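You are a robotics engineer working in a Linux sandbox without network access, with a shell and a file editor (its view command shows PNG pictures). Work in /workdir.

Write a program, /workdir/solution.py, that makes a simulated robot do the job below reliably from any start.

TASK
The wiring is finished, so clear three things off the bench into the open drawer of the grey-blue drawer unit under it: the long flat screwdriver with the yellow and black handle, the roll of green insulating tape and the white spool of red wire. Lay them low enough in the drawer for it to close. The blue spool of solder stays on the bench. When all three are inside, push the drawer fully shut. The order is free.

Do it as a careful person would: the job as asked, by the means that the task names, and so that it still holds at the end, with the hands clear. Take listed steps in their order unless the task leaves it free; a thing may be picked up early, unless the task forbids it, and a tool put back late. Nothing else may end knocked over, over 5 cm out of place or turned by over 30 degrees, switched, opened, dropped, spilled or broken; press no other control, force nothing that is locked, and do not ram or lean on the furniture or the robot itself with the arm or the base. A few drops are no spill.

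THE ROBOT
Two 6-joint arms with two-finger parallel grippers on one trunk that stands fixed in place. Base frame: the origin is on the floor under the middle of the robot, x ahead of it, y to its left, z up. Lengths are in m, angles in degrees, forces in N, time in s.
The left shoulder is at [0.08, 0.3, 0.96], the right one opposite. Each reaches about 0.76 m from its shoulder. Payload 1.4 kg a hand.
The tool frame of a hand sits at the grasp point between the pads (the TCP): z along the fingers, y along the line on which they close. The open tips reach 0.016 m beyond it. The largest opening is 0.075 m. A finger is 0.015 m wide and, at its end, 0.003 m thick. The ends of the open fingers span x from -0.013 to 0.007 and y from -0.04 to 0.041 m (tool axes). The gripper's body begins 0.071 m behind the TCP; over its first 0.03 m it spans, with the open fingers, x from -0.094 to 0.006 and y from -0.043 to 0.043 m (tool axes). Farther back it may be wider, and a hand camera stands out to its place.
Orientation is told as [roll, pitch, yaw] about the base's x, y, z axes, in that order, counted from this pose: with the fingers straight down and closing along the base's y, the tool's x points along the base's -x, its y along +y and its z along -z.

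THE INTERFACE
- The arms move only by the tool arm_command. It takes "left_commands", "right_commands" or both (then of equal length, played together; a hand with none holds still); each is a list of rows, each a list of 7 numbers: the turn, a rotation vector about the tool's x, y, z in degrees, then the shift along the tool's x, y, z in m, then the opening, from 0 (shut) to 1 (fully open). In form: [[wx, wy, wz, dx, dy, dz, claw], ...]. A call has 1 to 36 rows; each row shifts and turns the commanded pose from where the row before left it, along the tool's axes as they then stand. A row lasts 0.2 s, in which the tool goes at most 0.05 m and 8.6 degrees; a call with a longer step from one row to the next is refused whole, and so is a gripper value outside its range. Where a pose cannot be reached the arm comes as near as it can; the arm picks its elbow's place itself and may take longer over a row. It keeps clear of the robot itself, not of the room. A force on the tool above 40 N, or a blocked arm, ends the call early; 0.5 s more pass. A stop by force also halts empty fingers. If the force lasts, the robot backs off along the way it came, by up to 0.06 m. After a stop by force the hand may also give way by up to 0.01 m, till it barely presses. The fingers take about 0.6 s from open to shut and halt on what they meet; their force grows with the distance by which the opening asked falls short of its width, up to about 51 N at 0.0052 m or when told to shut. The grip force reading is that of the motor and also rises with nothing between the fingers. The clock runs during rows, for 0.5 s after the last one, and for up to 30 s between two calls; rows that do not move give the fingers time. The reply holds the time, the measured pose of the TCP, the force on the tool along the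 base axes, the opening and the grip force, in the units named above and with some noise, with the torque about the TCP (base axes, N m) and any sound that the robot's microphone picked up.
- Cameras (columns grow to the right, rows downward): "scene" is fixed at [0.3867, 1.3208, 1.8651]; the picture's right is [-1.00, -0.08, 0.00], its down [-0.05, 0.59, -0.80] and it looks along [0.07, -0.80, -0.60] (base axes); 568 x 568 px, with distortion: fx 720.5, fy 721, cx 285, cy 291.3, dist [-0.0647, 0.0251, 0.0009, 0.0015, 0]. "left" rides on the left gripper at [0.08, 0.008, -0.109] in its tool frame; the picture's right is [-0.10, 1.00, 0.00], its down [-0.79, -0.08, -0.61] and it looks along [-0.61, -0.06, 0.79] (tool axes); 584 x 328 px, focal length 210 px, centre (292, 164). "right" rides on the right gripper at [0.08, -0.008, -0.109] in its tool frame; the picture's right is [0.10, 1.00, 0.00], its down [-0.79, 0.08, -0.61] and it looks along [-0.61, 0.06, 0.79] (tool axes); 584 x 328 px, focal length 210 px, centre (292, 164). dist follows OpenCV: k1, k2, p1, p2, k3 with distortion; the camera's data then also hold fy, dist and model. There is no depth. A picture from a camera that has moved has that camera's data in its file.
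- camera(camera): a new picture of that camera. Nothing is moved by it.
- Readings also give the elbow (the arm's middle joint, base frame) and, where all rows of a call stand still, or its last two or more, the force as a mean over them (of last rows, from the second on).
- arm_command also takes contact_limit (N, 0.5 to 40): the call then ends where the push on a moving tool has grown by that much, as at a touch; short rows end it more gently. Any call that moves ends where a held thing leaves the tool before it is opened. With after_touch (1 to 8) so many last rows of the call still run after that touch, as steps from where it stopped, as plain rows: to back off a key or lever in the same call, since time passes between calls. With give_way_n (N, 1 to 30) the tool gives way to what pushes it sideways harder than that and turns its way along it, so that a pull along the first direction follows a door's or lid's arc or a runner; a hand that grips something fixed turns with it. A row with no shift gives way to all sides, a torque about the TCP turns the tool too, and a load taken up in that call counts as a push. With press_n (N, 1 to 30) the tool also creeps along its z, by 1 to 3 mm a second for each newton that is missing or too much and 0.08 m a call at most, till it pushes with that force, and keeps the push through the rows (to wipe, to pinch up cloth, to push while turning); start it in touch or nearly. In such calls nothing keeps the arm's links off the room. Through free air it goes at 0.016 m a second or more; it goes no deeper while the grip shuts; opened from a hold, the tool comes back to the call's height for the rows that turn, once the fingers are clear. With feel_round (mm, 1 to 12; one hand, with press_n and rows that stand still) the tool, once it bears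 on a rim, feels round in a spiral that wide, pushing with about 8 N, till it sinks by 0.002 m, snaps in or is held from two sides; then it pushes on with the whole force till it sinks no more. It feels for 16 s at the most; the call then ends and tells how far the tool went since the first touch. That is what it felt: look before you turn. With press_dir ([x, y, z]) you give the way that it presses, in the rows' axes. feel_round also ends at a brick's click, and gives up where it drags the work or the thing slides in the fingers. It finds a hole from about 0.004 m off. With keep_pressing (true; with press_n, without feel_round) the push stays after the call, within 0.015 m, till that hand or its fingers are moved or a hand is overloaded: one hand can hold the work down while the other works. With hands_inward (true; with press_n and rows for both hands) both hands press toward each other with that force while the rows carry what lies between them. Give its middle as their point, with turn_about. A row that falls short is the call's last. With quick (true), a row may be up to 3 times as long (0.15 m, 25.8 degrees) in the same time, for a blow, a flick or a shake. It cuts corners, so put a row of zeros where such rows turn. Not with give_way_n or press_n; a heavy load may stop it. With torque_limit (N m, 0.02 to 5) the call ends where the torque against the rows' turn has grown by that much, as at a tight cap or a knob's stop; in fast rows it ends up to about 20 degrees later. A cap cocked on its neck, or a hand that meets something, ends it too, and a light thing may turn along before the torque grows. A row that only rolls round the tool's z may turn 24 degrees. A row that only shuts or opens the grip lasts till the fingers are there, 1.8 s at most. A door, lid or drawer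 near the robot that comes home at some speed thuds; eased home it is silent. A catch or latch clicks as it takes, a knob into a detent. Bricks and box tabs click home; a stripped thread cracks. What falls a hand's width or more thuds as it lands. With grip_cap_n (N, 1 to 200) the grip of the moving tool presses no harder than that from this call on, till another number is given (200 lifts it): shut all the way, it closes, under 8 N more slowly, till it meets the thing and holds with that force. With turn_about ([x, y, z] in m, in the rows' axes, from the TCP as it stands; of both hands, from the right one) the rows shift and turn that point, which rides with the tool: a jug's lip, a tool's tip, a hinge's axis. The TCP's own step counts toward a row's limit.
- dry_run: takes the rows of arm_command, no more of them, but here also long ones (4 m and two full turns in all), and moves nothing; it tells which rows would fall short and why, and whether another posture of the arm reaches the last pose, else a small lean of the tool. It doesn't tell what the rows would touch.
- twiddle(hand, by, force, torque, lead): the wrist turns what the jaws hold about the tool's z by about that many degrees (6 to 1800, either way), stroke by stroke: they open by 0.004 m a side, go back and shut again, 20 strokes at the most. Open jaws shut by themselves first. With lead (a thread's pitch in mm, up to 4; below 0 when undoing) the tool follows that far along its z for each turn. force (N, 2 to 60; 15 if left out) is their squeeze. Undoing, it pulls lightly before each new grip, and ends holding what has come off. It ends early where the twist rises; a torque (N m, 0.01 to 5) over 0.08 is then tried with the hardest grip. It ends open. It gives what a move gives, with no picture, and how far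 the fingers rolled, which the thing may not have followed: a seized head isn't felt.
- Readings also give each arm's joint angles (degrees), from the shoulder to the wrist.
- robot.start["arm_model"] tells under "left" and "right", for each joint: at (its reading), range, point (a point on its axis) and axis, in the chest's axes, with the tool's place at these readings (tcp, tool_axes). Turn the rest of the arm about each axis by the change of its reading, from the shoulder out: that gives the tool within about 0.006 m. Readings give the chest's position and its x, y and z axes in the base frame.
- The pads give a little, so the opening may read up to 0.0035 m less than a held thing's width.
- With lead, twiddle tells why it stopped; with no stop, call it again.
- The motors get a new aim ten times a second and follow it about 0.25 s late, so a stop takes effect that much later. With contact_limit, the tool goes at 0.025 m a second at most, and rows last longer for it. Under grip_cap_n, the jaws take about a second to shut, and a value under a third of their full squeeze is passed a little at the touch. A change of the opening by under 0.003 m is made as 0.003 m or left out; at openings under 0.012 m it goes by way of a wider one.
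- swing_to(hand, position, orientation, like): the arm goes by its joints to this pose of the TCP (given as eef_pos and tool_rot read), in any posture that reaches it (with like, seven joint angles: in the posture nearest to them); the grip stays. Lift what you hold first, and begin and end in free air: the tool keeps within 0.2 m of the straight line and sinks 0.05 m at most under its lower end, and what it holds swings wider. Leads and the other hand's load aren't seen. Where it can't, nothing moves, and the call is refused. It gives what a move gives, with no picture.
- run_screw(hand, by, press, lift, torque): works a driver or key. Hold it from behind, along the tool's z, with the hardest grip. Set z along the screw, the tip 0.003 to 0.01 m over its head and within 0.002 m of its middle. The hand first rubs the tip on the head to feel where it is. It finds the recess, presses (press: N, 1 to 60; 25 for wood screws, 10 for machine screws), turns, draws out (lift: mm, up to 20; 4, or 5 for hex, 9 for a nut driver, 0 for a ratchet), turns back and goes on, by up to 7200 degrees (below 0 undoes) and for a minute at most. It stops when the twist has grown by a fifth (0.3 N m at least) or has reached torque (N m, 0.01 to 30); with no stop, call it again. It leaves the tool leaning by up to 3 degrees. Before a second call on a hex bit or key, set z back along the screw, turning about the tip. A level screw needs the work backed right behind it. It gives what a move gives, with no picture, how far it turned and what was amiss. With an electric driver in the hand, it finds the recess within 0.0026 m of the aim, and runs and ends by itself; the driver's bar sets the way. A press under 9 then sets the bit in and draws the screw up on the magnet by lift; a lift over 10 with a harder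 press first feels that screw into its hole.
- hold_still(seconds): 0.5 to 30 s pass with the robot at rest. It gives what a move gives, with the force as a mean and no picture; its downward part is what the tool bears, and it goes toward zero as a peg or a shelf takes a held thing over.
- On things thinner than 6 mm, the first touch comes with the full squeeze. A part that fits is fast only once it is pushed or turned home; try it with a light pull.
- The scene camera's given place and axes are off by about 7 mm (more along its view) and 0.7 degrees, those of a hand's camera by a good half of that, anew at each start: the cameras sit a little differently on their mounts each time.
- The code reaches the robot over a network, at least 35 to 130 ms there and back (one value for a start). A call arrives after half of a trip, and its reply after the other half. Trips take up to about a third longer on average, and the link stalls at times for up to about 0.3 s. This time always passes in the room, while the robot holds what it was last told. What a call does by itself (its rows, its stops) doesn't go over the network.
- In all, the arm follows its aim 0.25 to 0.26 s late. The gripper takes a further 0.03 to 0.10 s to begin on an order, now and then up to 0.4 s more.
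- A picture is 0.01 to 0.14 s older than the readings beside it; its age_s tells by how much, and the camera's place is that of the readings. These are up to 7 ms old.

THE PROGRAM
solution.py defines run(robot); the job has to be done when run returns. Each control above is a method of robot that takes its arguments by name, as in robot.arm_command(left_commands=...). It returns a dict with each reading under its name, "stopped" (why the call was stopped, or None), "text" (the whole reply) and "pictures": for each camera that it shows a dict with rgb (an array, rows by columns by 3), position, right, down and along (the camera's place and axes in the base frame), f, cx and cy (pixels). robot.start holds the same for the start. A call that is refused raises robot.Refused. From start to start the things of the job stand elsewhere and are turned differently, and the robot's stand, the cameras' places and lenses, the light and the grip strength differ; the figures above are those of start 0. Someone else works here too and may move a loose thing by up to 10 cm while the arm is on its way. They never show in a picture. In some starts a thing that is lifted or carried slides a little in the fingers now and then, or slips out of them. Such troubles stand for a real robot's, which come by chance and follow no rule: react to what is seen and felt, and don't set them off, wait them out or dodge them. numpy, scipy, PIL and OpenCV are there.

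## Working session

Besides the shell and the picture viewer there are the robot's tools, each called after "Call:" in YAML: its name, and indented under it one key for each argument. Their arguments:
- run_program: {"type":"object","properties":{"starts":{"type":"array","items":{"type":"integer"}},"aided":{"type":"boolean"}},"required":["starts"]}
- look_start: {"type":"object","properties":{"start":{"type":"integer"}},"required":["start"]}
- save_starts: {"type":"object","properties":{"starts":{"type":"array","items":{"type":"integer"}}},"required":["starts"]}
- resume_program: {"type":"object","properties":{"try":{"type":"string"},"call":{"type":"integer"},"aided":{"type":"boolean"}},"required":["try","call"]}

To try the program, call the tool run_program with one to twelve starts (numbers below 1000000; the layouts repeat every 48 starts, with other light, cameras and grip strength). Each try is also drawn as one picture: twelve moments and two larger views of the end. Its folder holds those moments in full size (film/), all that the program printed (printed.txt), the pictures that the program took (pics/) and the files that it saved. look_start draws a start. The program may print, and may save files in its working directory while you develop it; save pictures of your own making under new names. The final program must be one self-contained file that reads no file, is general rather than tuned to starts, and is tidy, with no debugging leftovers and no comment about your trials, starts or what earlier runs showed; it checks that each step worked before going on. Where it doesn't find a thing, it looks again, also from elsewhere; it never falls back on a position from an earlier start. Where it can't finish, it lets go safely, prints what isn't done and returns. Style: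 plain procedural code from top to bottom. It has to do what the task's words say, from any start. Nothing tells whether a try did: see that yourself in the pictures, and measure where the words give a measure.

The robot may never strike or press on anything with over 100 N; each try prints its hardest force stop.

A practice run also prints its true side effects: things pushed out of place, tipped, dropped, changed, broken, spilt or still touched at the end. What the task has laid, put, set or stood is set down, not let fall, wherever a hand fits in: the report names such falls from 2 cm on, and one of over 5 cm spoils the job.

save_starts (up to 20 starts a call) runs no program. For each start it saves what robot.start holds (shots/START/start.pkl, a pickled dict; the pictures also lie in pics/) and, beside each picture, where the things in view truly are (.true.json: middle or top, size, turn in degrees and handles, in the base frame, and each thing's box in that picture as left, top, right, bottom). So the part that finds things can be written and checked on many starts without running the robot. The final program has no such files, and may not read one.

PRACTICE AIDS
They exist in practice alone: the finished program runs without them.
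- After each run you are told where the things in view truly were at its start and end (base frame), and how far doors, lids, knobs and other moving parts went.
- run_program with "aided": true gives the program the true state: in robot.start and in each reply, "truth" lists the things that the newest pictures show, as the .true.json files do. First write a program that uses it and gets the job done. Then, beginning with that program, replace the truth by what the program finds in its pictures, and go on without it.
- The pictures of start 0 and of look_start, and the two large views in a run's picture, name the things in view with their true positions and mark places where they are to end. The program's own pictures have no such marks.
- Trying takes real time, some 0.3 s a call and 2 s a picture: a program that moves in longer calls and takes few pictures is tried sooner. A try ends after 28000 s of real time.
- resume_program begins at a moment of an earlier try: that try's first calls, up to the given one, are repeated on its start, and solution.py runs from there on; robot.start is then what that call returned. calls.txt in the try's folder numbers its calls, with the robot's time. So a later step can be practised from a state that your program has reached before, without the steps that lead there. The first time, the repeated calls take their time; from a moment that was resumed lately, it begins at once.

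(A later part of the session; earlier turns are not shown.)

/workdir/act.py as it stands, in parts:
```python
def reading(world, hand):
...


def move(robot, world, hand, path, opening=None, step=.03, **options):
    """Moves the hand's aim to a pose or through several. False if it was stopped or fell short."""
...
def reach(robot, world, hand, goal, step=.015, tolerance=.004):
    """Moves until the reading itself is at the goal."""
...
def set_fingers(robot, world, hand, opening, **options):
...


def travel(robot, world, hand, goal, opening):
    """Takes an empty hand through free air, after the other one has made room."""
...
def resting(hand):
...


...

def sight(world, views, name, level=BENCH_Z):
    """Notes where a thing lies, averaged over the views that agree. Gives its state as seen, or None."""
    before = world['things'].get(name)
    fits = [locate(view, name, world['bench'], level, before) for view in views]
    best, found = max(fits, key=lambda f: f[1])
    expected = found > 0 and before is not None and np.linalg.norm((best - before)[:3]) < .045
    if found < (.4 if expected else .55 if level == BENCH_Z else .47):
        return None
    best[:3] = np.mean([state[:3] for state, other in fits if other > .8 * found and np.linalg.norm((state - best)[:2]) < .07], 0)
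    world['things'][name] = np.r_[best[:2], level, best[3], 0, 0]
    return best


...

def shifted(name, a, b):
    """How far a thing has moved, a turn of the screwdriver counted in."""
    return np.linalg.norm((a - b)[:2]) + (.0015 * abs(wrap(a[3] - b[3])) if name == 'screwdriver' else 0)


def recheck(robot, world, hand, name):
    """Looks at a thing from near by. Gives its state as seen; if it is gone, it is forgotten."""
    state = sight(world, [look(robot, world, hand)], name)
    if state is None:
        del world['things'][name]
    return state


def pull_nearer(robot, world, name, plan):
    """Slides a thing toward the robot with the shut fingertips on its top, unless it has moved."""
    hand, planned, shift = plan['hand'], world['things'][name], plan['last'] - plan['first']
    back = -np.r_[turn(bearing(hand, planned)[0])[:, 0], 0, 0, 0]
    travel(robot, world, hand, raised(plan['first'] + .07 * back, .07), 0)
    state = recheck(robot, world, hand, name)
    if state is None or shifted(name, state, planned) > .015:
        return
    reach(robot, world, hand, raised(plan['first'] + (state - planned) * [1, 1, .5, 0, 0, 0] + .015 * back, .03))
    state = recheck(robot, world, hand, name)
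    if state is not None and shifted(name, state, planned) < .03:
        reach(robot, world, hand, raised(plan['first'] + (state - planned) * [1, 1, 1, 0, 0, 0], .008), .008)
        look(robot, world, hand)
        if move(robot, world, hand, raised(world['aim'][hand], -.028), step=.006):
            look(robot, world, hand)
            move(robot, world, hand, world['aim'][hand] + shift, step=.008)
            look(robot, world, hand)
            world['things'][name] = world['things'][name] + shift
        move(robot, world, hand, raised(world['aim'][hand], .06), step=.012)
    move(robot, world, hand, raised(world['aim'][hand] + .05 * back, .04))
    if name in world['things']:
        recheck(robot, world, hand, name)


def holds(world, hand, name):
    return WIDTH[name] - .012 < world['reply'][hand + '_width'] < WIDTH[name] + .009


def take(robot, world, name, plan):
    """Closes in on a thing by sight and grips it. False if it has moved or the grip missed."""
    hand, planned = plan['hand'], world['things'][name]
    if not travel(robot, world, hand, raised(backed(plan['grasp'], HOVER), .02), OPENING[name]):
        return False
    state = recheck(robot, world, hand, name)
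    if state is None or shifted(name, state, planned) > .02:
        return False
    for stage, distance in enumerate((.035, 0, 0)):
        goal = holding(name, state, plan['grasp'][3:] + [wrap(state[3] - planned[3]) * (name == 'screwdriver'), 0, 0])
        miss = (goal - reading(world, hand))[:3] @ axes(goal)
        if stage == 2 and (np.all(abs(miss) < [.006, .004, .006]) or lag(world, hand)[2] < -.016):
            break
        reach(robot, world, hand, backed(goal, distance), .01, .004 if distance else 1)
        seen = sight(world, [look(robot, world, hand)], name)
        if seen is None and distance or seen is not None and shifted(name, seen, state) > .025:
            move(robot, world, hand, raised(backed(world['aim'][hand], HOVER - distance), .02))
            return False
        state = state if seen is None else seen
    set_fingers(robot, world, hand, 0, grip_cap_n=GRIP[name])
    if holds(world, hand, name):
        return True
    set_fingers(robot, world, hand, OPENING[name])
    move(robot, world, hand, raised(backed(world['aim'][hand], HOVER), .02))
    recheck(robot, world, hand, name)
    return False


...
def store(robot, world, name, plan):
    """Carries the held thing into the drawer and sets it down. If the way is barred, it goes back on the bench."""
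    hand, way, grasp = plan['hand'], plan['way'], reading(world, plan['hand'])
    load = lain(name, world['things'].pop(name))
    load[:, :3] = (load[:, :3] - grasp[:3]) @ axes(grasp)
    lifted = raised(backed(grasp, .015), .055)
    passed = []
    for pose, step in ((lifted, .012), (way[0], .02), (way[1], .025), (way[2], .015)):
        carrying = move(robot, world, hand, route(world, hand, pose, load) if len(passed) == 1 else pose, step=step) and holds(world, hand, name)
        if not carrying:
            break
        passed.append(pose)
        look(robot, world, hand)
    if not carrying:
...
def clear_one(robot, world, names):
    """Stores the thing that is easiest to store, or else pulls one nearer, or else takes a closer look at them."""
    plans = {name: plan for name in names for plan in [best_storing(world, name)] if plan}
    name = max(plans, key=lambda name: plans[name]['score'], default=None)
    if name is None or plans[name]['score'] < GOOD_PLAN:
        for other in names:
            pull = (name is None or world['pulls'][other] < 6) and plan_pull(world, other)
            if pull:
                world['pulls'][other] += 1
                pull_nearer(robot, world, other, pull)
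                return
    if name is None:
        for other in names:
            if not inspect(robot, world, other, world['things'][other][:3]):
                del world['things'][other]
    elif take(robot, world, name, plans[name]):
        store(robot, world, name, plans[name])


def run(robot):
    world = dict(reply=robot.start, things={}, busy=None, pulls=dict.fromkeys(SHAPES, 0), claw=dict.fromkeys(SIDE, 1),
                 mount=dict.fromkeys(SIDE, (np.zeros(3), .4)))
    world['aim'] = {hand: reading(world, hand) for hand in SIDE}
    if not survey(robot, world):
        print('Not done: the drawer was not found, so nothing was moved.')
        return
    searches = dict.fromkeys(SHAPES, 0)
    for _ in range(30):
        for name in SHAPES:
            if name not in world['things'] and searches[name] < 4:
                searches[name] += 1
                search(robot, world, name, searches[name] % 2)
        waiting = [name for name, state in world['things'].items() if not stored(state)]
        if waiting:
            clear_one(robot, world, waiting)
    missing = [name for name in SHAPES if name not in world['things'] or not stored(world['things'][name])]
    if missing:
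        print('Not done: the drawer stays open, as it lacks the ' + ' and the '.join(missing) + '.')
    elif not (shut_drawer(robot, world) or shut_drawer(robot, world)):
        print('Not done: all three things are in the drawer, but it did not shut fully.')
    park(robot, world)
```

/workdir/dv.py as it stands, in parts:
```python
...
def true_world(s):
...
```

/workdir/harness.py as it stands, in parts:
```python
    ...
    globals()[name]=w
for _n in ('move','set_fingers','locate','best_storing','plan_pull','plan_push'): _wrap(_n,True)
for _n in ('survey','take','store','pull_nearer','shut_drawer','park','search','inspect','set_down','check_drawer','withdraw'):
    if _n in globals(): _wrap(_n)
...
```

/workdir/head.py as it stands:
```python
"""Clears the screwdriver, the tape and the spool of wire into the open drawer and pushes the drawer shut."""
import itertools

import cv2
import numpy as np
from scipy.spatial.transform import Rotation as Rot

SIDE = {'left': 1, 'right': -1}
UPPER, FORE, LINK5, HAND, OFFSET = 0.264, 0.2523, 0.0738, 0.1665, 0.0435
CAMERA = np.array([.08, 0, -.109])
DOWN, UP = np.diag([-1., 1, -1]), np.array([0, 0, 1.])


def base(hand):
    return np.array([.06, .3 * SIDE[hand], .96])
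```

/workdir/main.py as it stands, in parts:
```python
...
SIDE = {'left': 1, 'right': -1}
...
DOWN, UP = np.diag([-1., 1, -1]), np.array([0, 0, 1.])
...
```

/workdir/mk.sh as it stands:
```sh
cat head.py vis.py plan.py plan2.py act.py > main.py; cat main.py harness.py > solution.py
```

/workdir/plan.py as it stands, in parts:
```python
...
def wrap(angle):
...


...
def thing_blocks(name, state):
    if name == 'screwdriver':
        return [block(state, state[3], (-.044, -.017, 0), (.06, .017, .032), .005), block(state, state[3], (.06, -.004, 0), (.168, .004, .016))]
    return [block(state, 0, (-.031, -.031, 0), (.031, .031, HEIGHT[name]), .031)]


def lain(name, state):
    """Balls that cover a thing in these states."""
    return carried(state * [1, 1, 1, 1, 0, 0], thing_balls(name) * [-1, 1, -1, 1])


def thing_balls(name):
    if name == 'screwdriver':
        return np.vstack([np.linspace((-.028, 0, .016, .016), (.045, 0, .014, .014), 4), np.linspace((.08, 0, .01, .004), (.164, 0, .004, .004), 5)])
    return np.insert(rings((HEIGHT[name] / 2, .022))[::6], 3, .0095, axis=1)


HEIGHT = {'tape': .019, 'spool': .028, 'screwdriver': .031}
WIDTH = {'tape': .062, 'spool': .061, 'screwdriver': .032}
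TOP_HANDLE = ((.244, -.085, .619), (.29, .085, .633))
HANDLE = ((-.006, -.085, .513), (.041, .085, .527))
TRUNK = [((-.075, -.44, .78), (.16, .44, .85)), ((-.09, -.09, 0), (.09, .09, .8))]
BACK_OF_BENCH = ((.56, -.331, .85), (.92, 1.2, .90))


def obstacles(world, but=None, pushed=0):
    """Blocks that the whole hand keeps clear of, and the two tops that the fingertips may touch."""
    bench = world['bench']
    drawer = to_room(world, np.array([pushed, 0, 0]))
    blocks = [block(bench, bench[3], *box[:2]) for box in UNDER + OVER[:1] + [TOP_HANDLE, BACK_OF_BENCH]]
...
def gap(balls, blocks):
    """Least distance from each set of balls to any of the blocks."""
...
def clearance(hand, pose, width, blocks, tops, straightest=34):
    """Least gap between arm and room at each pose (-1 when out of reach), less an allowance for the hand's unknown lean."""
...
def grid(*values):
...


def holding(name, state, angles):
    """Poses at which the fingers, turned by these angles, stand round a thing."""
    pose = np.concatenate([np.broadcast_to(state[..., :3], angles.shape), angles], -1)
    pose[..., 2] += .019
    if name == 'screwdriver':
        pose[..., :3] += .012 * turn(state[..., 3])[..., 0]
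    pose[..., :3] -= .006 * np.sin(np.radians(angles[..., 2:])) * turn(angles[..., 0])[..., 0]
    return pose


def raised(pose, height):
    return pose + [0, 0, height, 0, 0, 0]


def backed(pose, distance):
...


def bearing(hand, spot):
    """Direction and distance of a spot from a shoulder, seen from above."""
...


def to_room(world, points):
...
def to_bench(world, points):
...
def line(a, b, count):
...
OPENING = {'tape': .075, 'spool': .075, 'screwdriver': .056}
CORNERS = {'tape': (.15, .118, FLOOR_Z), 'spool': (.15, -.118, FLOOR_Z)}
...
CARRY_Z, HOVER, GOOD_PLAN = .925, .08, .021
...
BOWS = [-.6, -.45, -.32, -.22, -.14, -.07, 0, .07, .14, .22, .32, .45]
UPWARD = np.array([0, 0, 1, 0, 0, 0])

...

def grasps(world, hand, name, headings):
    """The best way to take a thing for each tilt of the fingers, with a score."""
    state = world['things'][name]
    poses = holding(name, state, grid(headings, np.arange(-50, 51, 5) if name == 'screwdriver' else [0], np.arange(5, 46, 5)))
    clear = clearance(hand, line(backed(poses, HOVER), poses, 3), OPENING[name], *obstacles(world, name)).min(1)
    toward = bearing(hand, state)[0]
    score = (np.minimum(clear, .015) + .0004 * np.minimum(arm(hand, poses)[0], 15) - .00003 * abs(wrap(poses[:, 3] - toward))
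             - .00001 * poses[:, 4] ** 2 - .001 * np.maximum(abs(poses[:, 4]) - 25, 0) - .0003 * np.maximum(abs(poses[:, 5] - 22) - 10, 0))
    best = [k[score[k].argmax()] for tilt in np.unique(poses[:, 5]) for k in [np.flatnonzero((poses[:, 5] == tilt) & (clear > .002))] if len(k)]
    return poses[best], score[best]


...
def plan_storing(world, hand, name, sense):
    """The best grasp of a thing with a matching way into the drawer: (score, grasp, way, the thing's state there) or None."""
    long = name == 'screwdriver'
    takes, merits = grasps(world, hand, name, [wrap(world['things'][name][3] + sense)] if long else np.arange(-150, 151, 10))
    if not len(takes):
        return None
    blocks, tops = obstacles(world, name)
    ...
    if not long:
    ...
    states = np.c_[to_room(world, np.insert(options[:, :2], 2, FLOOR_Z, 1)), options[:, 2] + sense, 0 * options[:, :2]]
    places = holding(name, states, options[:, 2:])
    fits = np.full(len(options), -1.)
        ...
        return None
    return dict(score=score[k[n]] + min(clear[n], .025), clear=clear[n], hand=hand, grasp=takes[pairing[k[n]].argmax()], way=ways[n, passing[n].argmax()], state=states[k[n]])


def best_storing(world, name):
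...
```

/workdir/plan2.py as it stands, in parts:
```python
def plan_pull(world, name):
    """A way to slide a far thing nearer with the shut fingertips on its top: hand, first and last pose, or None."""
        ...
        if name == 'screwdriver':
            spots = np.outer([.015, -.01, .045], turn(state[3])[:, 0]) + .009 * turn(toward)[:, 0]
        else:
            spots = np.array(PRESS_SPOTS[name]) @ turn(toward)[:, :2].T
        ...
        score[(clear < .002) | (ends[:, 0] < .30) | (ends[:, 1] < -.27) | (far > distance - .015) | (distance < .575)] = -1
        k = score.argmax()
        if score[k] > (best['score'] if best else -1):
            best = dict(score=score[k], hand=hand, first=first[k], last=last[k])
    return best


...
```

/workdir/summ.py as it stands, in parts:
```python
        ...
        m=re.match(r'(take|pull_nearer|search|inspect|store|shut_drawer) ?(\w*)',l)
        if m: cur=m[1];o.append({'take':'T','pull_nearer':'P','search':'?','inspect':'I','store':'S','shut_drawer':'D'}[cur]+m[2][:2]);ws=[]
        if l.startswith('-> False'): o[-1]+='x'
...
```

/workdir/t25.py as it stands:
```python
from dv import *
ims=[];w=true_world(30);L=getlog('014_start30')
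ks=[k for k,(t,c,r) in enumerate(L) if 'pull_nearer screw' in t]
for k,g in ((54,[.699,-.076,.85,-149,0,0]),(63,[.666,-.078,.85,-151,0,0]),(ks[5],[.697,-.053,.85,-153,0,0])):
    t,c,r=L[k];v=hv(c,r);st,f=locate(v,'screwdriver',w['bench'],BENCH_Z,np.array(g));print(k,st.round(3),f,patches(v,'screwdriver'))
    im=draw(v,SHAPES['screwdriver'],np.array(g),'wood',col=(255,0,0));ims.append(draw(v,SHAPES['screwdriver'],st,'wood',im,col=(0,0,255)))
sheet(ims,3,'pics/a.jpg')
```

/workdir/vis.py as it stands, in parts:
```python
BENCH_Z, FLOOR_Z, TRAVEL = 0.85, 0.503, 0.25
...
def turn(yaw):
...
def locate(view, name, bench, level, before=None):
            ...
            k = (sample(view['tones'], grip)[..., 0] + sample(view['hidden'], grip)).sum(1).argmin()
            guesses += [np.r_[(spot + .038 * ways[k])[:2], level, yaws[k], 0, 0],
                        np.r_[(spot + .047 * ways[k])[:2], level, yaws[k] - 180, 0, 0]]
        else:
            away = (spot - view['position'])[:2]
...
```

View /workdir/pics/a.jpg

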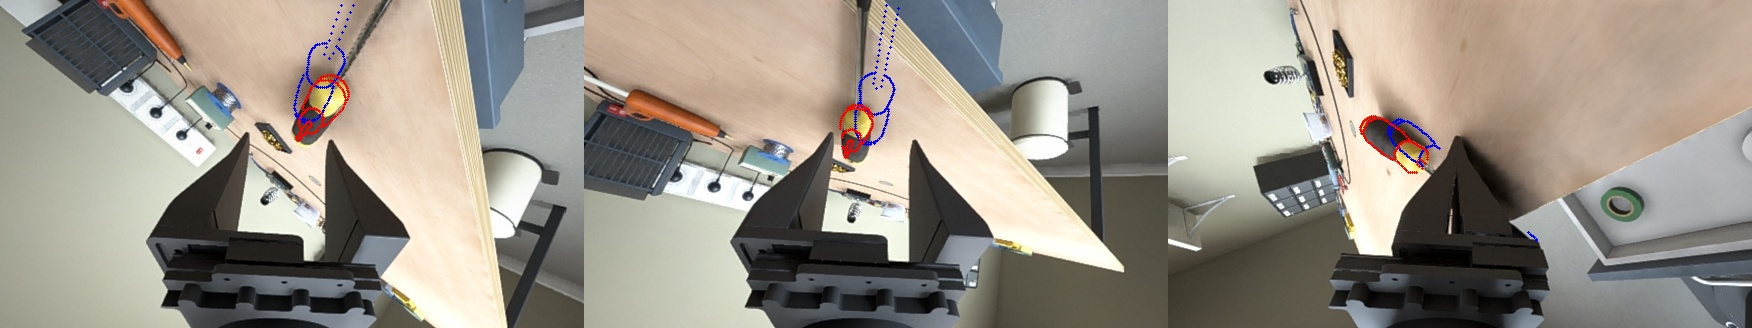

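```bash
cd /workdir && python - <<'EOF'
s=open('vis.py').read()
s=s.replace("""            guesses += [np.r_[(spot + .038 * ways[k])[:2], level, yaws[k], 0, 0],
                        np.r_[(spot + .047 * ways[k])[:2], level, yaws[k] - 180, 0, 0]]
""","""            for yaw, along in [(yaws[k], -.038), (yaws[k] - 180, .047)] + ([] if before is None else [(before[3], .047)]):
                guesses.append(np.r_[(spot - along * turn(yaw)[:, 0])[:2], level, yaw, 0, 0])
""")
open('vis.py','w').write(s)

s=open('plan.py').read()
old=s[s.index("def holding("):s.index("def raised(")]
new='''def holding(state, angles, along):
    """Poses at which the fingers, turned by these angles, stand round a thing, so far along it. At the shaft they reach the bench."""
    pose = np.concatenate([np.broadcast_to(state[..., :3], angles.shape), angles], -1)
    pose[..., :3] += along * turn(state[..., 3])[..., 0] + (.011 if along > SHAFT_START else .019) * UP
    pose[..., :3] -= .006 * np.sin(np.radians(angles[..., 2:])) * turn(angles[..., 0])[..., 0]
    return pose


'''
s=s.replace(old,new)
s=s.replace("def grasps(world, hand, name, headings):","def grasps(world, hand, name, headings, along):")
s=s.replace("poses = holding(name, state, grid(headings, np.arange(-50, 51, 5) if name == 'screwdriver' else [0], np.arange(5, 46, 5)))","poses = holding(state, grid(headings, np.arange(-40, 41, 5) if name == 'screwdriver' else [0], np.arange(5, 46, 5)), along)")
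s=s.replace("""    long = name == 'screwdriver'
    takes, merits = grasps(world, hand, name, [wrap(world['things'][name][3] + sense)] if long else np.arange(-150, 151, 10))
""","""    long = name == 'screwdriver'
    along = .012 if long else 0
    takes, merits = grasps(world, hand, name, [wrap(world['things'][name][3] + sense)] if long else np.arange(-150, 151, 10), along)
""")
s=s.replace("places = holding(name, states, options[:, 2:])","places = holding(states, options[:, 2:], along)")
s=s.replace("hand=hand, grasp=takes[pairing[k[n]].argmax()], way=","hand=hand, along=along, width=WIDTH[name],\n                grasp=takes[pairing[k[n]].argmax()], way=")
s=s.replace("UPWARD =","SHAFT_START, SHAFT_WIDTH = .06, .0064\nUPWARD =")
open('plan.py','w').write(s)

s=open('plan2.py').read()
s=s.replace("""            spots = np.outer([.015, -.01, .045], turn(state[3])[:, 0]) + .009 * turn(toward)[:, 0]
""","""            across = turn(state[3] + np.copysign(90, wrap(toward - state[3])))[:, 0]
            spots = np.array([(.015, .018), (.015, .008), (.04, .008)]) @ [turn(state[3])[:, 0], across]
""")
s=s.replace("""        k = score.argmax()
        if score[k] > (best['score'] if best else -1):
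            best = dict(score=score[k], hand=hand, first=first[k], last=last[k])
    return best
""","""        if name == 'screwdriver':
            score[-shift @ across < .85 * length] = -1
        k = score.argmax()
        if score[k] > (best['score'] if best else -1):
            best = dict(score=score[k], hand=hand, first=first[k], last=last[k])
    return best


def plan_draw(world, name):
    \"\"\"A way to draw the far screwdriver nearer by its shaft: hand, grasp and shift, or None.\"\"\"
    state, best = world['things'][name], None
    blocks, tops = obstacles(world, name)
    ends = to_room(world, grid([.305, .33, .36], np.arange(-.22, .5, .04), [BENCH_Z]))
    shifts = np.c_[ends - state[:3], 0 * ends]
    body = gap(lain(name, state) + line(shifts / 8, shifts, 8)[:, :, None, :4], blocks).min(1)
    for hand, along, sense in itertools.product(SIDE, (.09, .115, .14), (0, 180)):
        takes, merits = grasps(world, hand, name, [wrap(state[3] + sense)], along)
        if not len(takes) or merits.max() < .005:
            continue
        grasp, far = takes[merits.argmax()], bearing(hand, ends)[1]
        clear = np.minimum(body, clearance(hand, raised(grasp, .01) + line(0 * shifts, shifts, 6), OPENING[name], blocks, tops).min(1) + .01)
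        score = merits.max() + np.minimum(clear, .02) - .4 * np.maximum(far, .56) - .04 * np.linalg.norm(shifts, axis=1) - .05 * along
        score[(clear < .005) | (far > bearing(hand, state)[1] - .02)] = -1
        k = score.argmax()
        if score[k] > (best['score'] if best else -1):
            best = dict(score=score[k], hand=hand, along=along, width=SHAFT_WIDTH, grasp=grasp, shift=shifts[k])
    return best
""")
open('plan2.py','w').write(s)

s=open('act.py').read()
s=s.replace("expected = found > 0 and before is not None and np.linalg.norm((best - before)[:3]) < .045","expected = found > 0 and before is not None and shifted(name, best, before) < .045")
old=s[s.index("def shifted("):s.index("def recheck(")]
s=s.replace(old,'')
s=s.replace("def sight(",old.replace(".0015",".001")+"def sight(")
old=s[s.index("def pull_nearer"):s.index("def take(")]
new='''def pull_nearer(robot, world, name, plan):
    """Slides a thing toward the robot with the shut fingertips on its top, unless it has moved."""
    hand, planned, shift = plan['hand'], world['things'][name], plan['last'] - plan['first']
    back = -np.r_[turn(bearing(hand, planned)[0])[:, 0], 0, 0, 0]
    if not travel(robot, world, hand, raised(plan['first'] + .07 * back, .07), 0):
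        return
    state = recheck(robot, world, hand, name)
    if state is None or shifted(name, state, planned) > .025:
        return
    reach(robot, world, hand, raised(plan['first'] + (state - planned) * [1, 1, .5, 0, 0, 0] + .015 * back, .03))
    state = recheck(robot, world, hand, name)
    if state is not None and shifted(name, state, planned) < .04:
        world['pulls'][name] += 1
        reach(robot, world, hand, raised(plan['first'] + (state - planned) * [1, 1, 1, 0, 0, 0], .008), .008)
        if move(robot, world, hand, raised(world['aim'][hand], -.028), step=.006):
            move(robot, world, hand, world['aim'][hand] + shift - (state - planned) * [1, 1, 0, 0, 0, 0], step=.008)
            world['things'][name] = planned + shift
        move(robot, world, hand, raised(world['aim'][hand], .06), step=.012)
    move(robot, world, hand, raised(world['aim'][hand] + .05 * back, .04))
    if name in world['things']:
        recheck(robot, world, hand, name)


def holds(world, plan):
    return max(plan['width'] - .012, .0015) < world['reply'][plan['hand'] + '_width'] < plan['width'] + .009


def let_go(robot, world, hand, name):
    """Opens the fingers at a thing that lies on the bench, draws them back and looks at it again."""
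    move(robot, world, hand, raised(world['aim'][hand], .006), OPENING[name], step=.002)
    move(robot, world, hand, raised(backed(world['aim'][hand], HOVER), .025), step=.02)
    recheck(robot, world, hand, name)


'''
s=s.replace(old,new)
s=s.replace("goal = holding(name, state, plan['grasp'][3:] + [wrap(state[3] - planned[3]) * (name == 'screwdriver'), 0, 0])","goal = holding(state, plan['grasp'][3:] + [wrap(state[3] - planned[3]) * (name == 'screwdriver'), 0, 0], plan['along'])")
s=s.replace("""    if holds(world, hand, name):
        return True
    set_fingers(robot, world, hand, OPENING[name])
    move(robot, world, hand, raised(backed(world['aim'][hand], HOVER), .02))
    recheck(robot, world, hand, name)
    return False
""","""    if holds(world, plan):
        return True
    let_go(robot, world, hand, name)
    return False


def draw_nearer(robot, world, name, plan):
    \"\"\"Draws the screwdriver over the bench by its shaft.\"\"\"
    hand, goal = plan['hand'], world['things'][name] + plan['shift']
    if take(robot, world, name, plan):
        world['pulls'][name] += 1
        eased = raised(reading(world, hand), .012)
        move(robot, world, hand, [eased, eased + (goal - world['things'][name]) * [1, 1, 0, 0, 0, 0]], step=.01)
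        world['things'][name] = goal
        let_go(robot, world, hand, name)
""")
s=s.replace("holds(world, hand, name)","holds(world, plan)")
s=s.replace("lifted = raised(backed(grasp, .015), .055)","lifted = raised(backed(grasp, .03), .042)")
old=s[s.index("        for other in names:\n            pull ="):s.index("    if name is None:\n        for other")]
new='''        for other in [other for other in names if name is None or world['pulls'][other] < 5]:
            draw = other == 'screwdriver' and plan_draw(world, other)
            pull = draw or plan_pull(world, other)
            if pull:
                return (draw_nearer if draw else pull_nearer)(robot, world, other, pull)
'''
s=s.replace(old,new)
s=s.replace("for _ in range(30):","for _ in range(40):")
open('act.py','w').write(s)
s=open('harness.py').read()
s=s.replace("'search','inspect',","'search','inspect','draw_nearer',").replace("'plan_pull',","'plan_pull','plan_draw',")
open('harness.py','w').write(s)
s=open('summ.py').read()
s=s.replace("(take|","(draw_nearer|take|").replace("{'take':'T',","{'draw_nearer':'W','take':'T',")
open('summ.py','w').write(s)
EOF
sh mk.sh; python t25.py | cut -c1-100 | grep -v '^ '; cat > p5.py <<'EOF'
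# screwdriver alone (others stored), true and randomly displaced
from dv import *
import sys
rng=np.random.default_rng(int(sys.argv[1]));n='screwdriver'
for s in range(int(sys.argv[1]),48,2):
  for trial in range(2):
    w=true_world(s);w['aim']={h:resting(h) for h in SIDE};o=[]
    for m in CORNERS: w['things'][m]=np.r_[to_room(w,np.array(CORNERS[m])*[1,.9,1]),0,0,0]
    if trial:
        d=rng.uniform(0,360);w['things'][n][:3]+=.09*turn(d)[:,0]*[.4,1,0]
        if to_bench(w,w['things'][n][:3])[0]<.27: continue
    for _ in range(6):
        p=best_storing(w,n)
        if p and p['score']>=GOOD_PLAN: o.append(f"s{p['score']*1000:.0f} c{p['clear']*1000:.0f} b{p['grasp'][4]:.0f}");break
        r=min(bearing(h,w['things'][n])[1] for h in SIDE);d=plan_draw(w,n)
        if d: o.append(f"W r{r*100:.0f} a{d['along']*100:.0f} b{d['grasp'][4]:.0f} t{d['grasp'][5]:.0f} d{np.linalg.norm(d['shift'])*100:.0f}");w['things'][n]=w['things'][n]+d['shift'];continue
        d=plan_pull(w,n)
        if d: x=d['last']-d['first'];o.append(f"P r{r*100:.0f}");w['things'][n]=w['things'][n]+x*min(.5,.04/np.linalg.norm(x));continue
        o.append(f"!! r{r*100:.0f} yaw{w['things'][n][3]:.0f} "+(f"s{p['score']*1000:.0f} c{p['clear']*1000:.0f} b{p['grasp'][4]:.0f}" if p else 'STUCK'));break
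    if len(o)>1 or '!' in o[0]: print(s,trial,' | '.join(o),flush=True)
EOF
(OMP_NUM_THREADS=1 python p5.py 0 > o0.txt 2>&1 &  OMP_NUM_THREADS=1 python p5.py 1 > o1.txt 2>&1; wait); sort -n o0.txt o1.txt
```

```text
54 [ 6.94000e-01 -6.00000e-02  8.58000e-01 -1.49822e+02 -2.54400e+00
63 [ 7.08000e-01 -6.80000e-02  8.54000e-01 -1.49926e+02 -1.62100e+00
42 [ 7.12000e-01 -4.90000e-02  8.58000e-01 -1.53242e+02 -5.83900e+00
2 0 P r64 | s24 c20 b-25
2 1 P r66 | P r62 | s26 c21 b-25
4 0 P r63 | s22 c7 b5
4 1 P r67 | P r64 | P r62 | s24 c9 b5
5 1 P r65 | s24 c20 b25
8 0 P r62 | s24 c9 b15
8 1 P r65 | s24 c20 b25
9 0 W r68 a12 b-25 t35 d13 | s39 c22 b-10
9 1 W r67 a14 b-25 t30 d15 | s39 c22 b-10
10 0 P r71 | P r67 | P r63 | s29 c20 b-25
10 1 P r73 | P r69 | P r65 | s23 c20 b-30
16 0 P r66 | s25 c22 b30
18 0 P r71 | W r67 a14 b25 t35 d20 | s38 c22 b15
18 1 P r73 | P r69 | W r65 a14 b25 t35 d23 | s38 c22 b15
19 1 P r62 | s26 c9 b-10
22 0 W r69 a12 b5 t35 d13 | s39 c22 b10
22 1 W r73 a14 b0 t40 d16 | s39 c22 b10
25 0 P r66 | W r62 a14 b-25 t35 d25 | s38 c22 b-15
25 1 P r62 | s28 c22 b-25
26 1 W r66 a9 b0 t35 d11 | s39 c22 b-10
28 0 W r68 a14 b-10 t30 d13 | s40 c22 b-10
28 1 W r65 a9 b-15 t35 d10 | s39 c22 b-10
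30 0 W r70 a12 b-10 t35 d22 | s38 c22 b-15
30 1 W r72 a14 b-10 t40 d30 | s38 c22 b-15
31 0 P r68 | P r64 | s28 c20 b25
31 1 P r64 | s29 c20 b25
32 0 P r68 | P r65 | !! r64 yaw-68 s12 c22 b-35
32 1 P r67 | P r64 | P r62 | s23 c21 b30
33 1 P r65 | s26 c20 b-25
35 0 W r72 a14 b10 t40 d17 | s39 c22 b10
35 1 W r71 a14 b10 t40 d15 | s39 c22 b15
39 0 P r65 | s23 c22 b30
39 1 P r62 | s27 c21 b-25
40 0 W r64 a9 b-5 t30 d11 | s39 c22 b-15
40 1 W r67 a12 b-5 t35 d14 | s39 c22 b-15
41 0 W r77 a14 b0 t45 d26 | s37 c22 b-10
41 1 W r74 a14 b-5 t40 d19 | s37 c22 b-10
43 0 W r73 a14 b-5 t40 d17 | s40 c22 b-10
43 1 W r69 a12 b-5 t35 d14 | s39 c22 b-10
47 0 P r68 | P r64 | s22 c21 b30
47 1 P r72 | P r68 | P r64 | s23 c21 b30
```

```bash
cd /workdir; wc -l head.py vis.py plan.py plan2.py act.py; cat act.py
```

```text
   16 head.py
  234 vis.py
  229 plan.py
  105 plan2.py
  343 act.py
  927 total


def reading(world, hand):
    rotation = Rot.from_euler('xyz', world['reply'][hand + '_tool_rot'], degrees=True)
    return np.r_[world['reply'][hand + '_eef_pos'], rotation.as_euler('ZXY', degrees=True) * [1, 1, -1]]


def move(robot, world, hand, path, opening=None, step=.03, **options):
    """Moves the hand's aim to a pose or through several. False if it was stopped or fell short."""
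    if opening is not None:
        world['claw'][hand] = opening / .075
    path = np.vstack([world['aim'][hand], path])
    legs = np.diff(path, axis=0)
    effort = np.r_[0, np.maximum(np.linalg.norm(legs[:, :3], axis=1) / step, abs(legs[:, 3:]).sum(1) / 7 + 1e-6).cumsum()]
    marks = np.linspace(0, effort[-1], int(effort[-1]) + 2)
    poses = np.stack([np.interp(marks, effort, column) for column in path.T], 1)
    R = axes(poses)
    rows = np.c_[Rot.from_matrix(R[:-1].transpose(0, 2, 1) @ R[1:]).as_rotvec(degrees=True),
                 np.einsum('nij,ni->nj', R[:-1], np.diff(poses[:, :3], axis=0)), np.full(len(R) - 1, world['claw'][hand])]
    for k in range(0, len(rows), 36):
        world['reply'] = robot.arm_command(**{hand + '_commands': rows[k:k + 36].tolist()}, **options)
        if world['reply']['stopped'] or 'out of reach' in world['reply']['text']:
            world['aim'][hand] = reading(world, hand)
            return False
    world['aim'][hand] = path[-1]
    return True


def lag(world, hand):
    """How far the hand rests short of its aim."""
    return (world['aim'][hand] - reading(world, hand)) * [1, 1, 1, 0, 0, 0]


def reach(robot, world, hand, goal, step=.015, tolerance=.004):
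    """Moves until the reading itself is at the goal."""
    for _ in range(3):
        if not move(robot, world, hand, goal + np.clip(lag(world, hand), -.02, .02), step=step):
            return False
        if np.linalg.norm((goal - reading(world, hand))[:3]) < tolerance:
            break
    return True


def set_fingers(robot, world, hand, opening, **options):
    world['claw'][hand] = opening / .075
    world['reply'] = robot.arm_command(**{hand + '_commands': [[0, 0, 0, 0, 0, 0, opening / .075]] * 3}, **options)


def travel(robot, world, hand, goal, opening):
    """Takes an empty hand through free air, after the other one has made room."""
    if world['busy'] not in (None, hand):
        park(robot, world)
    world['busy'] = hand
    for _ in range(2):
        if np.any(abs(world['aim'][hand] - reading(world, hand)) > [.035, .035, .035, 5, 5, 5]):
            world['aim'][hand] = reading(world, hand)
        if move(robot, world, hand, route(world, hand, goal), opening):
            return True
    return False


def resting(hand):
    return np.r_[base(hand) + [.12, .26 * SIDE[hand], .03], 65 * SIDE[hand], 0, 0]


def park(robot, world):
    if world['busy']:
        travel(robot, world, world['busy'], resting(world['busy']), 0)
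        world['busy'] = None


def look(robot, world, hand):
    """A picture from a hand, with the camera's place corrected by where the fingertips show in it."""
    picture = robot.camera(camera=hand)['pictures'][hand]
    pose, width = reading(world, hand), world['reply'][hand + '_width']
    mount, found = finger_offset(picture, pose[:3], axes(pose), width)
    found *= 1 if width > .05 else .9
    if found > world['mount'][hand][1]:
        world['mount'][hand] = mount, found
    return hand_view(picture, pose[:3], axes(pose), width, world['mount'][hand][0])


def overview(robot):
    return prepare(robot.camera(camera='scene')['pictures']['scene'])


def shifted(name, a, b):
    """How far a thing has moved, a turn of the screwdriver counted in."""
    return np.linalg.norm((a - b)[:2]) + (.001 * abs(wrap(a[3] - b[3])) if name == 'screwdriver' else 0)


def sight(world, views, name, level=BENCH_Z):
    """Notes where a thing lies, averaged over the views that agree. Gives its state as seen, or None."""
    before = world['things'].get(name)
    fits = [locate(view, name, world['bench'], level, before) for view in views]
    best, found = max(fits, key=lambda f: f[1])
    expected = found > 0 and before is not None and shifted(name, best, before) < .045
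    if found < (.4 if expected else .55 if level == BENCH_Z else .47):
        return None
    best[:3] = np.mean([state[:3] for state, other in fits if other > .8 * found and np.linalg.norm((state - best)[:2]) < .07], 0)
    world['things'][name] = np.r_[best[:2], level, best[3], 0, 0]
    return best


def survey(robot, world):
    """Finds the furniture and the things. False if the furniture isn't found."""
    for ahead, aside, height in ((.30, .17, .97), (.26, .08, 1.0), (.34, .26, 1.02)):
        near, wide = [], []
        for hand, side in SIDE.items():
            move(robot, world, hand, [raised(world['aim'][hand], .08), [.42, .22 * side, 1.10, -12 * side, 0, 25]], 0)
            wide.append(look(robot, world, hand))
            move(robot, world, hand, [ahead, aside * side, height, -25 * side, 0, 0])
            near.append(look(robot, world, hand))
            move(robot, world, hand, [[.325, .39 * side, .98, 20 * side, 0, 0], resting(hand)])
        scene = overview(robot)
        guesses = rough_furniture([scene] + near)
        fits = [max((fit_furniture(view, guess) for guess in guesses), key=lambda f: f[1] * f[2]) for view in near]
        weights = np.array([(found * count) ** 2 * (found > .5) for _, found, count in fits])
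        if weights.any():
            break
    else:
        return False
    middle = np.average([state[:3] + .15 * turn(state[3])[:, 0] for state, _, _ in fits], 0, weights) * [1, 1, 0]
    yaw = np.average([state[3] for state, _, _ in fits], 0, weights)
    state, found, _ = fit_furniture(scene, np.r_[middle - .15 * turn(yaw)[:, 0], yaw, 0, 0])
    if found > .35 and abs(state[3] - yaw) < 8:
        yaw = state[3]
    world['bench'] = np.r_[middle - .15 * turn(yaw)[:, 0], yaw, 0, 0]
    for name in SHAPES:
        sight(world, [scene] + near + wide, name)
    return True


def inspect(robot, world, name, spot):
    """Looks for a thing round a spot with a hand's camera. True if it is seen."""
    plan = plan_look(world, spot)
    if plan is None:
        return False
    hand, pose = plan
    above = raised(pose, max(CARRY_Z - pose[2], 0))
    if travel(robot, world, hand, above, 0):
        move(robot, world, hand, pose)
    state = sight(world, [look(robot, world, hand)], name, spot[2])
    move(robot, world, hand, above)
    return state is not None


def search(robot, world, name, from_afar):
    """Looks for a thing on the bench and in the drawer, first with the scene camera if so asked."""
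    if from_afar:
        park(robot, world)
        if sight(world, [overview(robot)], name) is not None:
            return
    for spot in [(.4, .06, BENCH_Z), (.4, .34, BENCH_Z), (.4, -.2, BENCH_Z), (.18, -.08, FLOOR_Z), (.18, .08, FLOOR_Z)]:
        if inspect(robot, world, name, to_room(world, np.array(spot))):
            return


def recheck(robot, world, hand, name):
    """Looks at a thing from near by. Gives its state as seen; if it is gone, it is forgotten."""
    state = sight(world, [look(robot, world, hand)], name)
    if state is None:
        del world['things'][name]
    return state


def pull_nearer(robot, world, name, plan):
    """Slides a thing toward the robot with the shut fingertips on its top, unless it has moved."""
    hand, planned, shift = plan['hand'], world['things'][name], plan['last'] - plan['first']
    back = -np.r_[turn(bearing(hand, planned)[0])[:, 0], 0, 0, 0]
    if not travel(robot, world, hand, raised(plan['first'] + .07 * back, .07), 0):
        return
    state = recheck(robot, world, hand, name)
    if state is None or shifted(name, state, planned) > .025:
        return
    reach(robot, world, hand, raised(plan['first'] + (state - planned) * [1, 1, .5, 0, 0, 0] + .015 * back, .03))
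    state = recheck(robot, world, hand, name)
    if state is not None and shifted(name, state, planned) < .04:
        world['pulls'][name] += 1
        reach(robot, world, hand, raised(plan['first'] + (state - planned) * [1, 1, 1, 0, 0, 0], .008), .008)
        if move(robot, world, hand, raised(world['aim'][hand], -.028), step=.006):
            move(robot, world, hand, world['aim'][hand] + shift - (state - planned) * [1, 1, 0, 0, 0, 0], step=.008)
            world['things'][name] = planned + shift
        move(robot, world, hand, raised(world['aim'][hand], .06), step=.012)
    move(robot, world, hand, raised(world['aim'][hand] + .05 * back, .04))
    if name in world['things']:
        recheck(robot, world, hand, name)


def holds(world, plan):
    return max(plan['width'] - .012, .0015) < world['reply'][plan['hand'] + '_width'] < plan['width'] + .009


def let_go(robot, world, hand, name):
    """Opens the fingers at a thing that lies on the bench, draws them back and looks at it again."""
    move(robot, world, hand, raised(world['aim'][hand], .006), OPENING[name], step=.002)
    move(robot, world, hand, raised(backed(world['aim'][hand], HOVER), .025), step=.02)
    recheck(robot, world, hand, name)


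def take(robot, world, name, plan):
    """Closes in on a thing by sight and grips it. False if it has moved or the grip missed."""
    hand, planned = plan['hand'], world['things'][name]
    if not travel(robot, world, hand, raised(backed(plan['grasp'], HOVER), .02), OPENING[name]):
        return False
    state = recheck(robot, world, hand, name)
    if state is None or shifted(name, state, planned) > .02:
        return False
    for stage, distance in enumerate((.035, 0, 0)):
        goal = holding(state, plan['grasp'][3:] + [wrap(state[3] - planned[3]) * (name == 'screwdriver'), 0, 0], plan['along'])
        miss = (goal - reading(world, hand))[:3] @ axes(goal)
        if stage == 2 and (np.all(abs(miss) < [.006, .004, .006]) or lag(world, hand)[2] < -.016):
            break
        reach(robot, world, hand, backed(goal, distance), .01, .004 if distance else 1)
        seen = sight(world, [look(robot, world, hand)], name)
        if seen is None and distance or seen is not None and shifted(name, seen, state) > .025:
            move(robot, world, hand, raised(backed(world['aim'][hand], HOVER - distance), .02))
            return False
        state = state if seen is None else seen
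    set_fingers(robot, world, hand, 0, grip_cap_n=GRIP[name])
    if holds(world, plan):
        return True
    let_go(robot, world, hand, name)
    return False


def draw_nearer(robot, world, name, plan):
    """Draws the screwdriver over the bench by its shaft."""
    hand, goal = plan['hand'], world['things'][name] + plan['shift']
    if take(robot, world, name, plan):
        world['pulls'][name] += 1
        eased = raised(reading(world, hand), .012)
        move(robot, world, hand, [eased, eased + (goal - world['things'][name]) * [1, 1, 0, 0, 0, 0]], step=.01)
        world['things'][name] = goal
        let_go(robot, world, hand, name)


def set_down(robot, world, hand, name, pose):
    """Lowers the held thing to about a pose until it is felt to rest, lets go and lifts the hand off it."""
    reach(robot, world, hand, raised(pose, .035))
    move(robot, world, hand, raised(world['aim'][hand], -.015), step=.006)
    free = lag(world, hand)[2]
    for _ in range(8):
        if not move(robot, world, hand, raised(world['aim'][hand], -.005)) or free - lag(world, hand)[2] > .005:
            break
    look(robot, world, hand)
    move(robot, world, hand, raised(world['aim'][hand], .008), min(WIDTH[name] + .014, .075), step=.002)
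    move(robot, world, hand, raised(backed(world['aim'][hand], .015), .04), step=.01)


def store(robot, world, name, plan):
    """Carries the held thing into the drawer and sets it down. If the way is barred, it goes back on the bench."""
    hand, way, grasp = plan['hand'], plan['way'], reading(world, plan['hand'])
    load = lain(name, world['things'].pop(name))
    load[:, :3] = (load[:, :3] - grasp[:3]) @ axes(grasp)
    lifted = raised(backed(grasp, .03), .042)
    passed = []
    for pose, step in ((lifted, .012), (way[0], .02), (way[1], .025), (way[2], .015)):
        carrying = move(robot, world, hand, route(world, hand, pose, load) if len(passed) == 1 else pose, step=step) and holds(world, plan)
        if not carrying:
            break
        passed.append(pose)
        look(robot, world, hand)
    if not carrying:
        for pose in passed[:0:-1]:
            move(robot, world, hand, pose, step=.02)
        if holds(world, plan):
            move(robot, world, hand, route(world, hand, lifted, load), step=.02)
            set_down(robot, world, hand, name, grasp)
        move(robot, world, hand, raised(backed(world['aim'][hand], .03), .03), OPENING[name])
        sight(world, [look(robot, world, hand)], name)
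        return
    set_down(robot, world, hand, name, way[3])
    world['things'][name] = plan['state']
    views = [look(robot, world, hand)]
    move(robot, world, hand, way[1], step=.015)
    if sight(world, views + [look(robot, world, hand)], name, FLOOR_Z) is None:
        del world['things'][name]
    move(robot, world, hand, way[0])


def shut_drawer(robot, world):
    """Pushes the drawer's front until it goes no farther. True if its catch clicked or it stands where a shut drawer does."""
    plan, ahead = plan_push(world), turn(world['bench'][3])[:, 0]
    if plan is None or not travel(robot, world, plan['hand'], plan['above'], 0):
        return False
    hand, clicked, usual = plan['hand'], False, .02
    if move(robot, world, hand, plan['start']) and reach(robot, world, hand, plan['start']):
        stroke = line(plan['first'], plan['last'] - np.r_[.02 * ahead, 0, 0, 0], 8)
        for pose in [*stroke, *(stroke[-1] + np.outer(np.arange(1, 19) * .005, np.r_[ahead, 0, 0, 0]))]:
            before = reading(world, hand)
            going = move(robot, world, hand, pose, step=.008)
            clicked = clicked or 'click' in world['reply']['text']
            behind, stalled = lag(world, hand)[:3] @ ahead, (reading(world, hand) - before)[:3] @ ahead < .002
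            if not going or stalled and (clicked or behind > usual + .02) or behind > .07:
                break
            usual = usual if stalled else max(usual, min(behind, .04))
    short = (plan['last'] - reading(world, hand))[:3] @ ahead
    move(robot, world, hand, plan['start'], step=.02)
    move(robot, world, hand, plan['above'])
    return clicked or short < .012


def clear_one(robot, world, names):
    """Stores the thing that is easiest to store, or else pulls one nearer, or else takes a closer look at them."""
    plans = {name: plan for name in names for plan in [best_storing(world, name)] if plan}
    name = max(plans, key=lambda name: plans[name]['score'], default=None)
    if name is None or plans[name]['score'] < GOOD_PLAN:
        for other in [other for other in names if name is None or world['pulls'][other] < 5]:
            draw = other == 'screwdriver' and plan_draw(world, other)
            pull = draw or plan_pull(world, other)
            if pull:
                return (draw_nearer if draw else pull_nearer)(robot, world, other, pull)
    if name is None:
        for other in names:
            if not inspect(robot, world, other, world['things'][other][:3]):
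                del world['things'][other]
    elif take(robot, world, name, plans[name]):
        store(robot, world, name, plans[name])


def run(robot):
    world = dict(reply=robot.start, things={}, busy=None, pulls=dict.fromkeys(SHAPES, 0), claw=dict.fromkeys(SIDE, 1),
                 mount=dict.fromkeys(SIDE, (np.zeros(3), .4)))
    world['aim'] = {hand: reading(world, hand) for hand in SIDE}
    if not survey(robot, world):
        print('Not done: the drawer was not found, so nothing was moved.')
        return
    searches = dict.fromkeys(SHAPES, 0)
    for _ in range(40):
        for name in SHAPES:
            if name not in world['things'] and searches[name] < 4:
                searches[name] += 1
                search(robot, world, name, searches[name] % 2)
        waiting = [name for name, state in world['things'].items() if not stored(state)]
        if waiting:
            clear_one(robot, world, waiting)
    missing = [name for name in SHAPES if name not in world['things'] or not stored(world['things'][name])]
    if missing:
        print('Not done: the drawer stays open, as it lacks the ' + ' and the '.join(missing) + '.')
    elif not (shut_drawer(robot, world) or shut_drawer(robot, world)):
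        print('Not done: all three things are in the drawer, but it did not shut fully.')
    park(robot, world)
```

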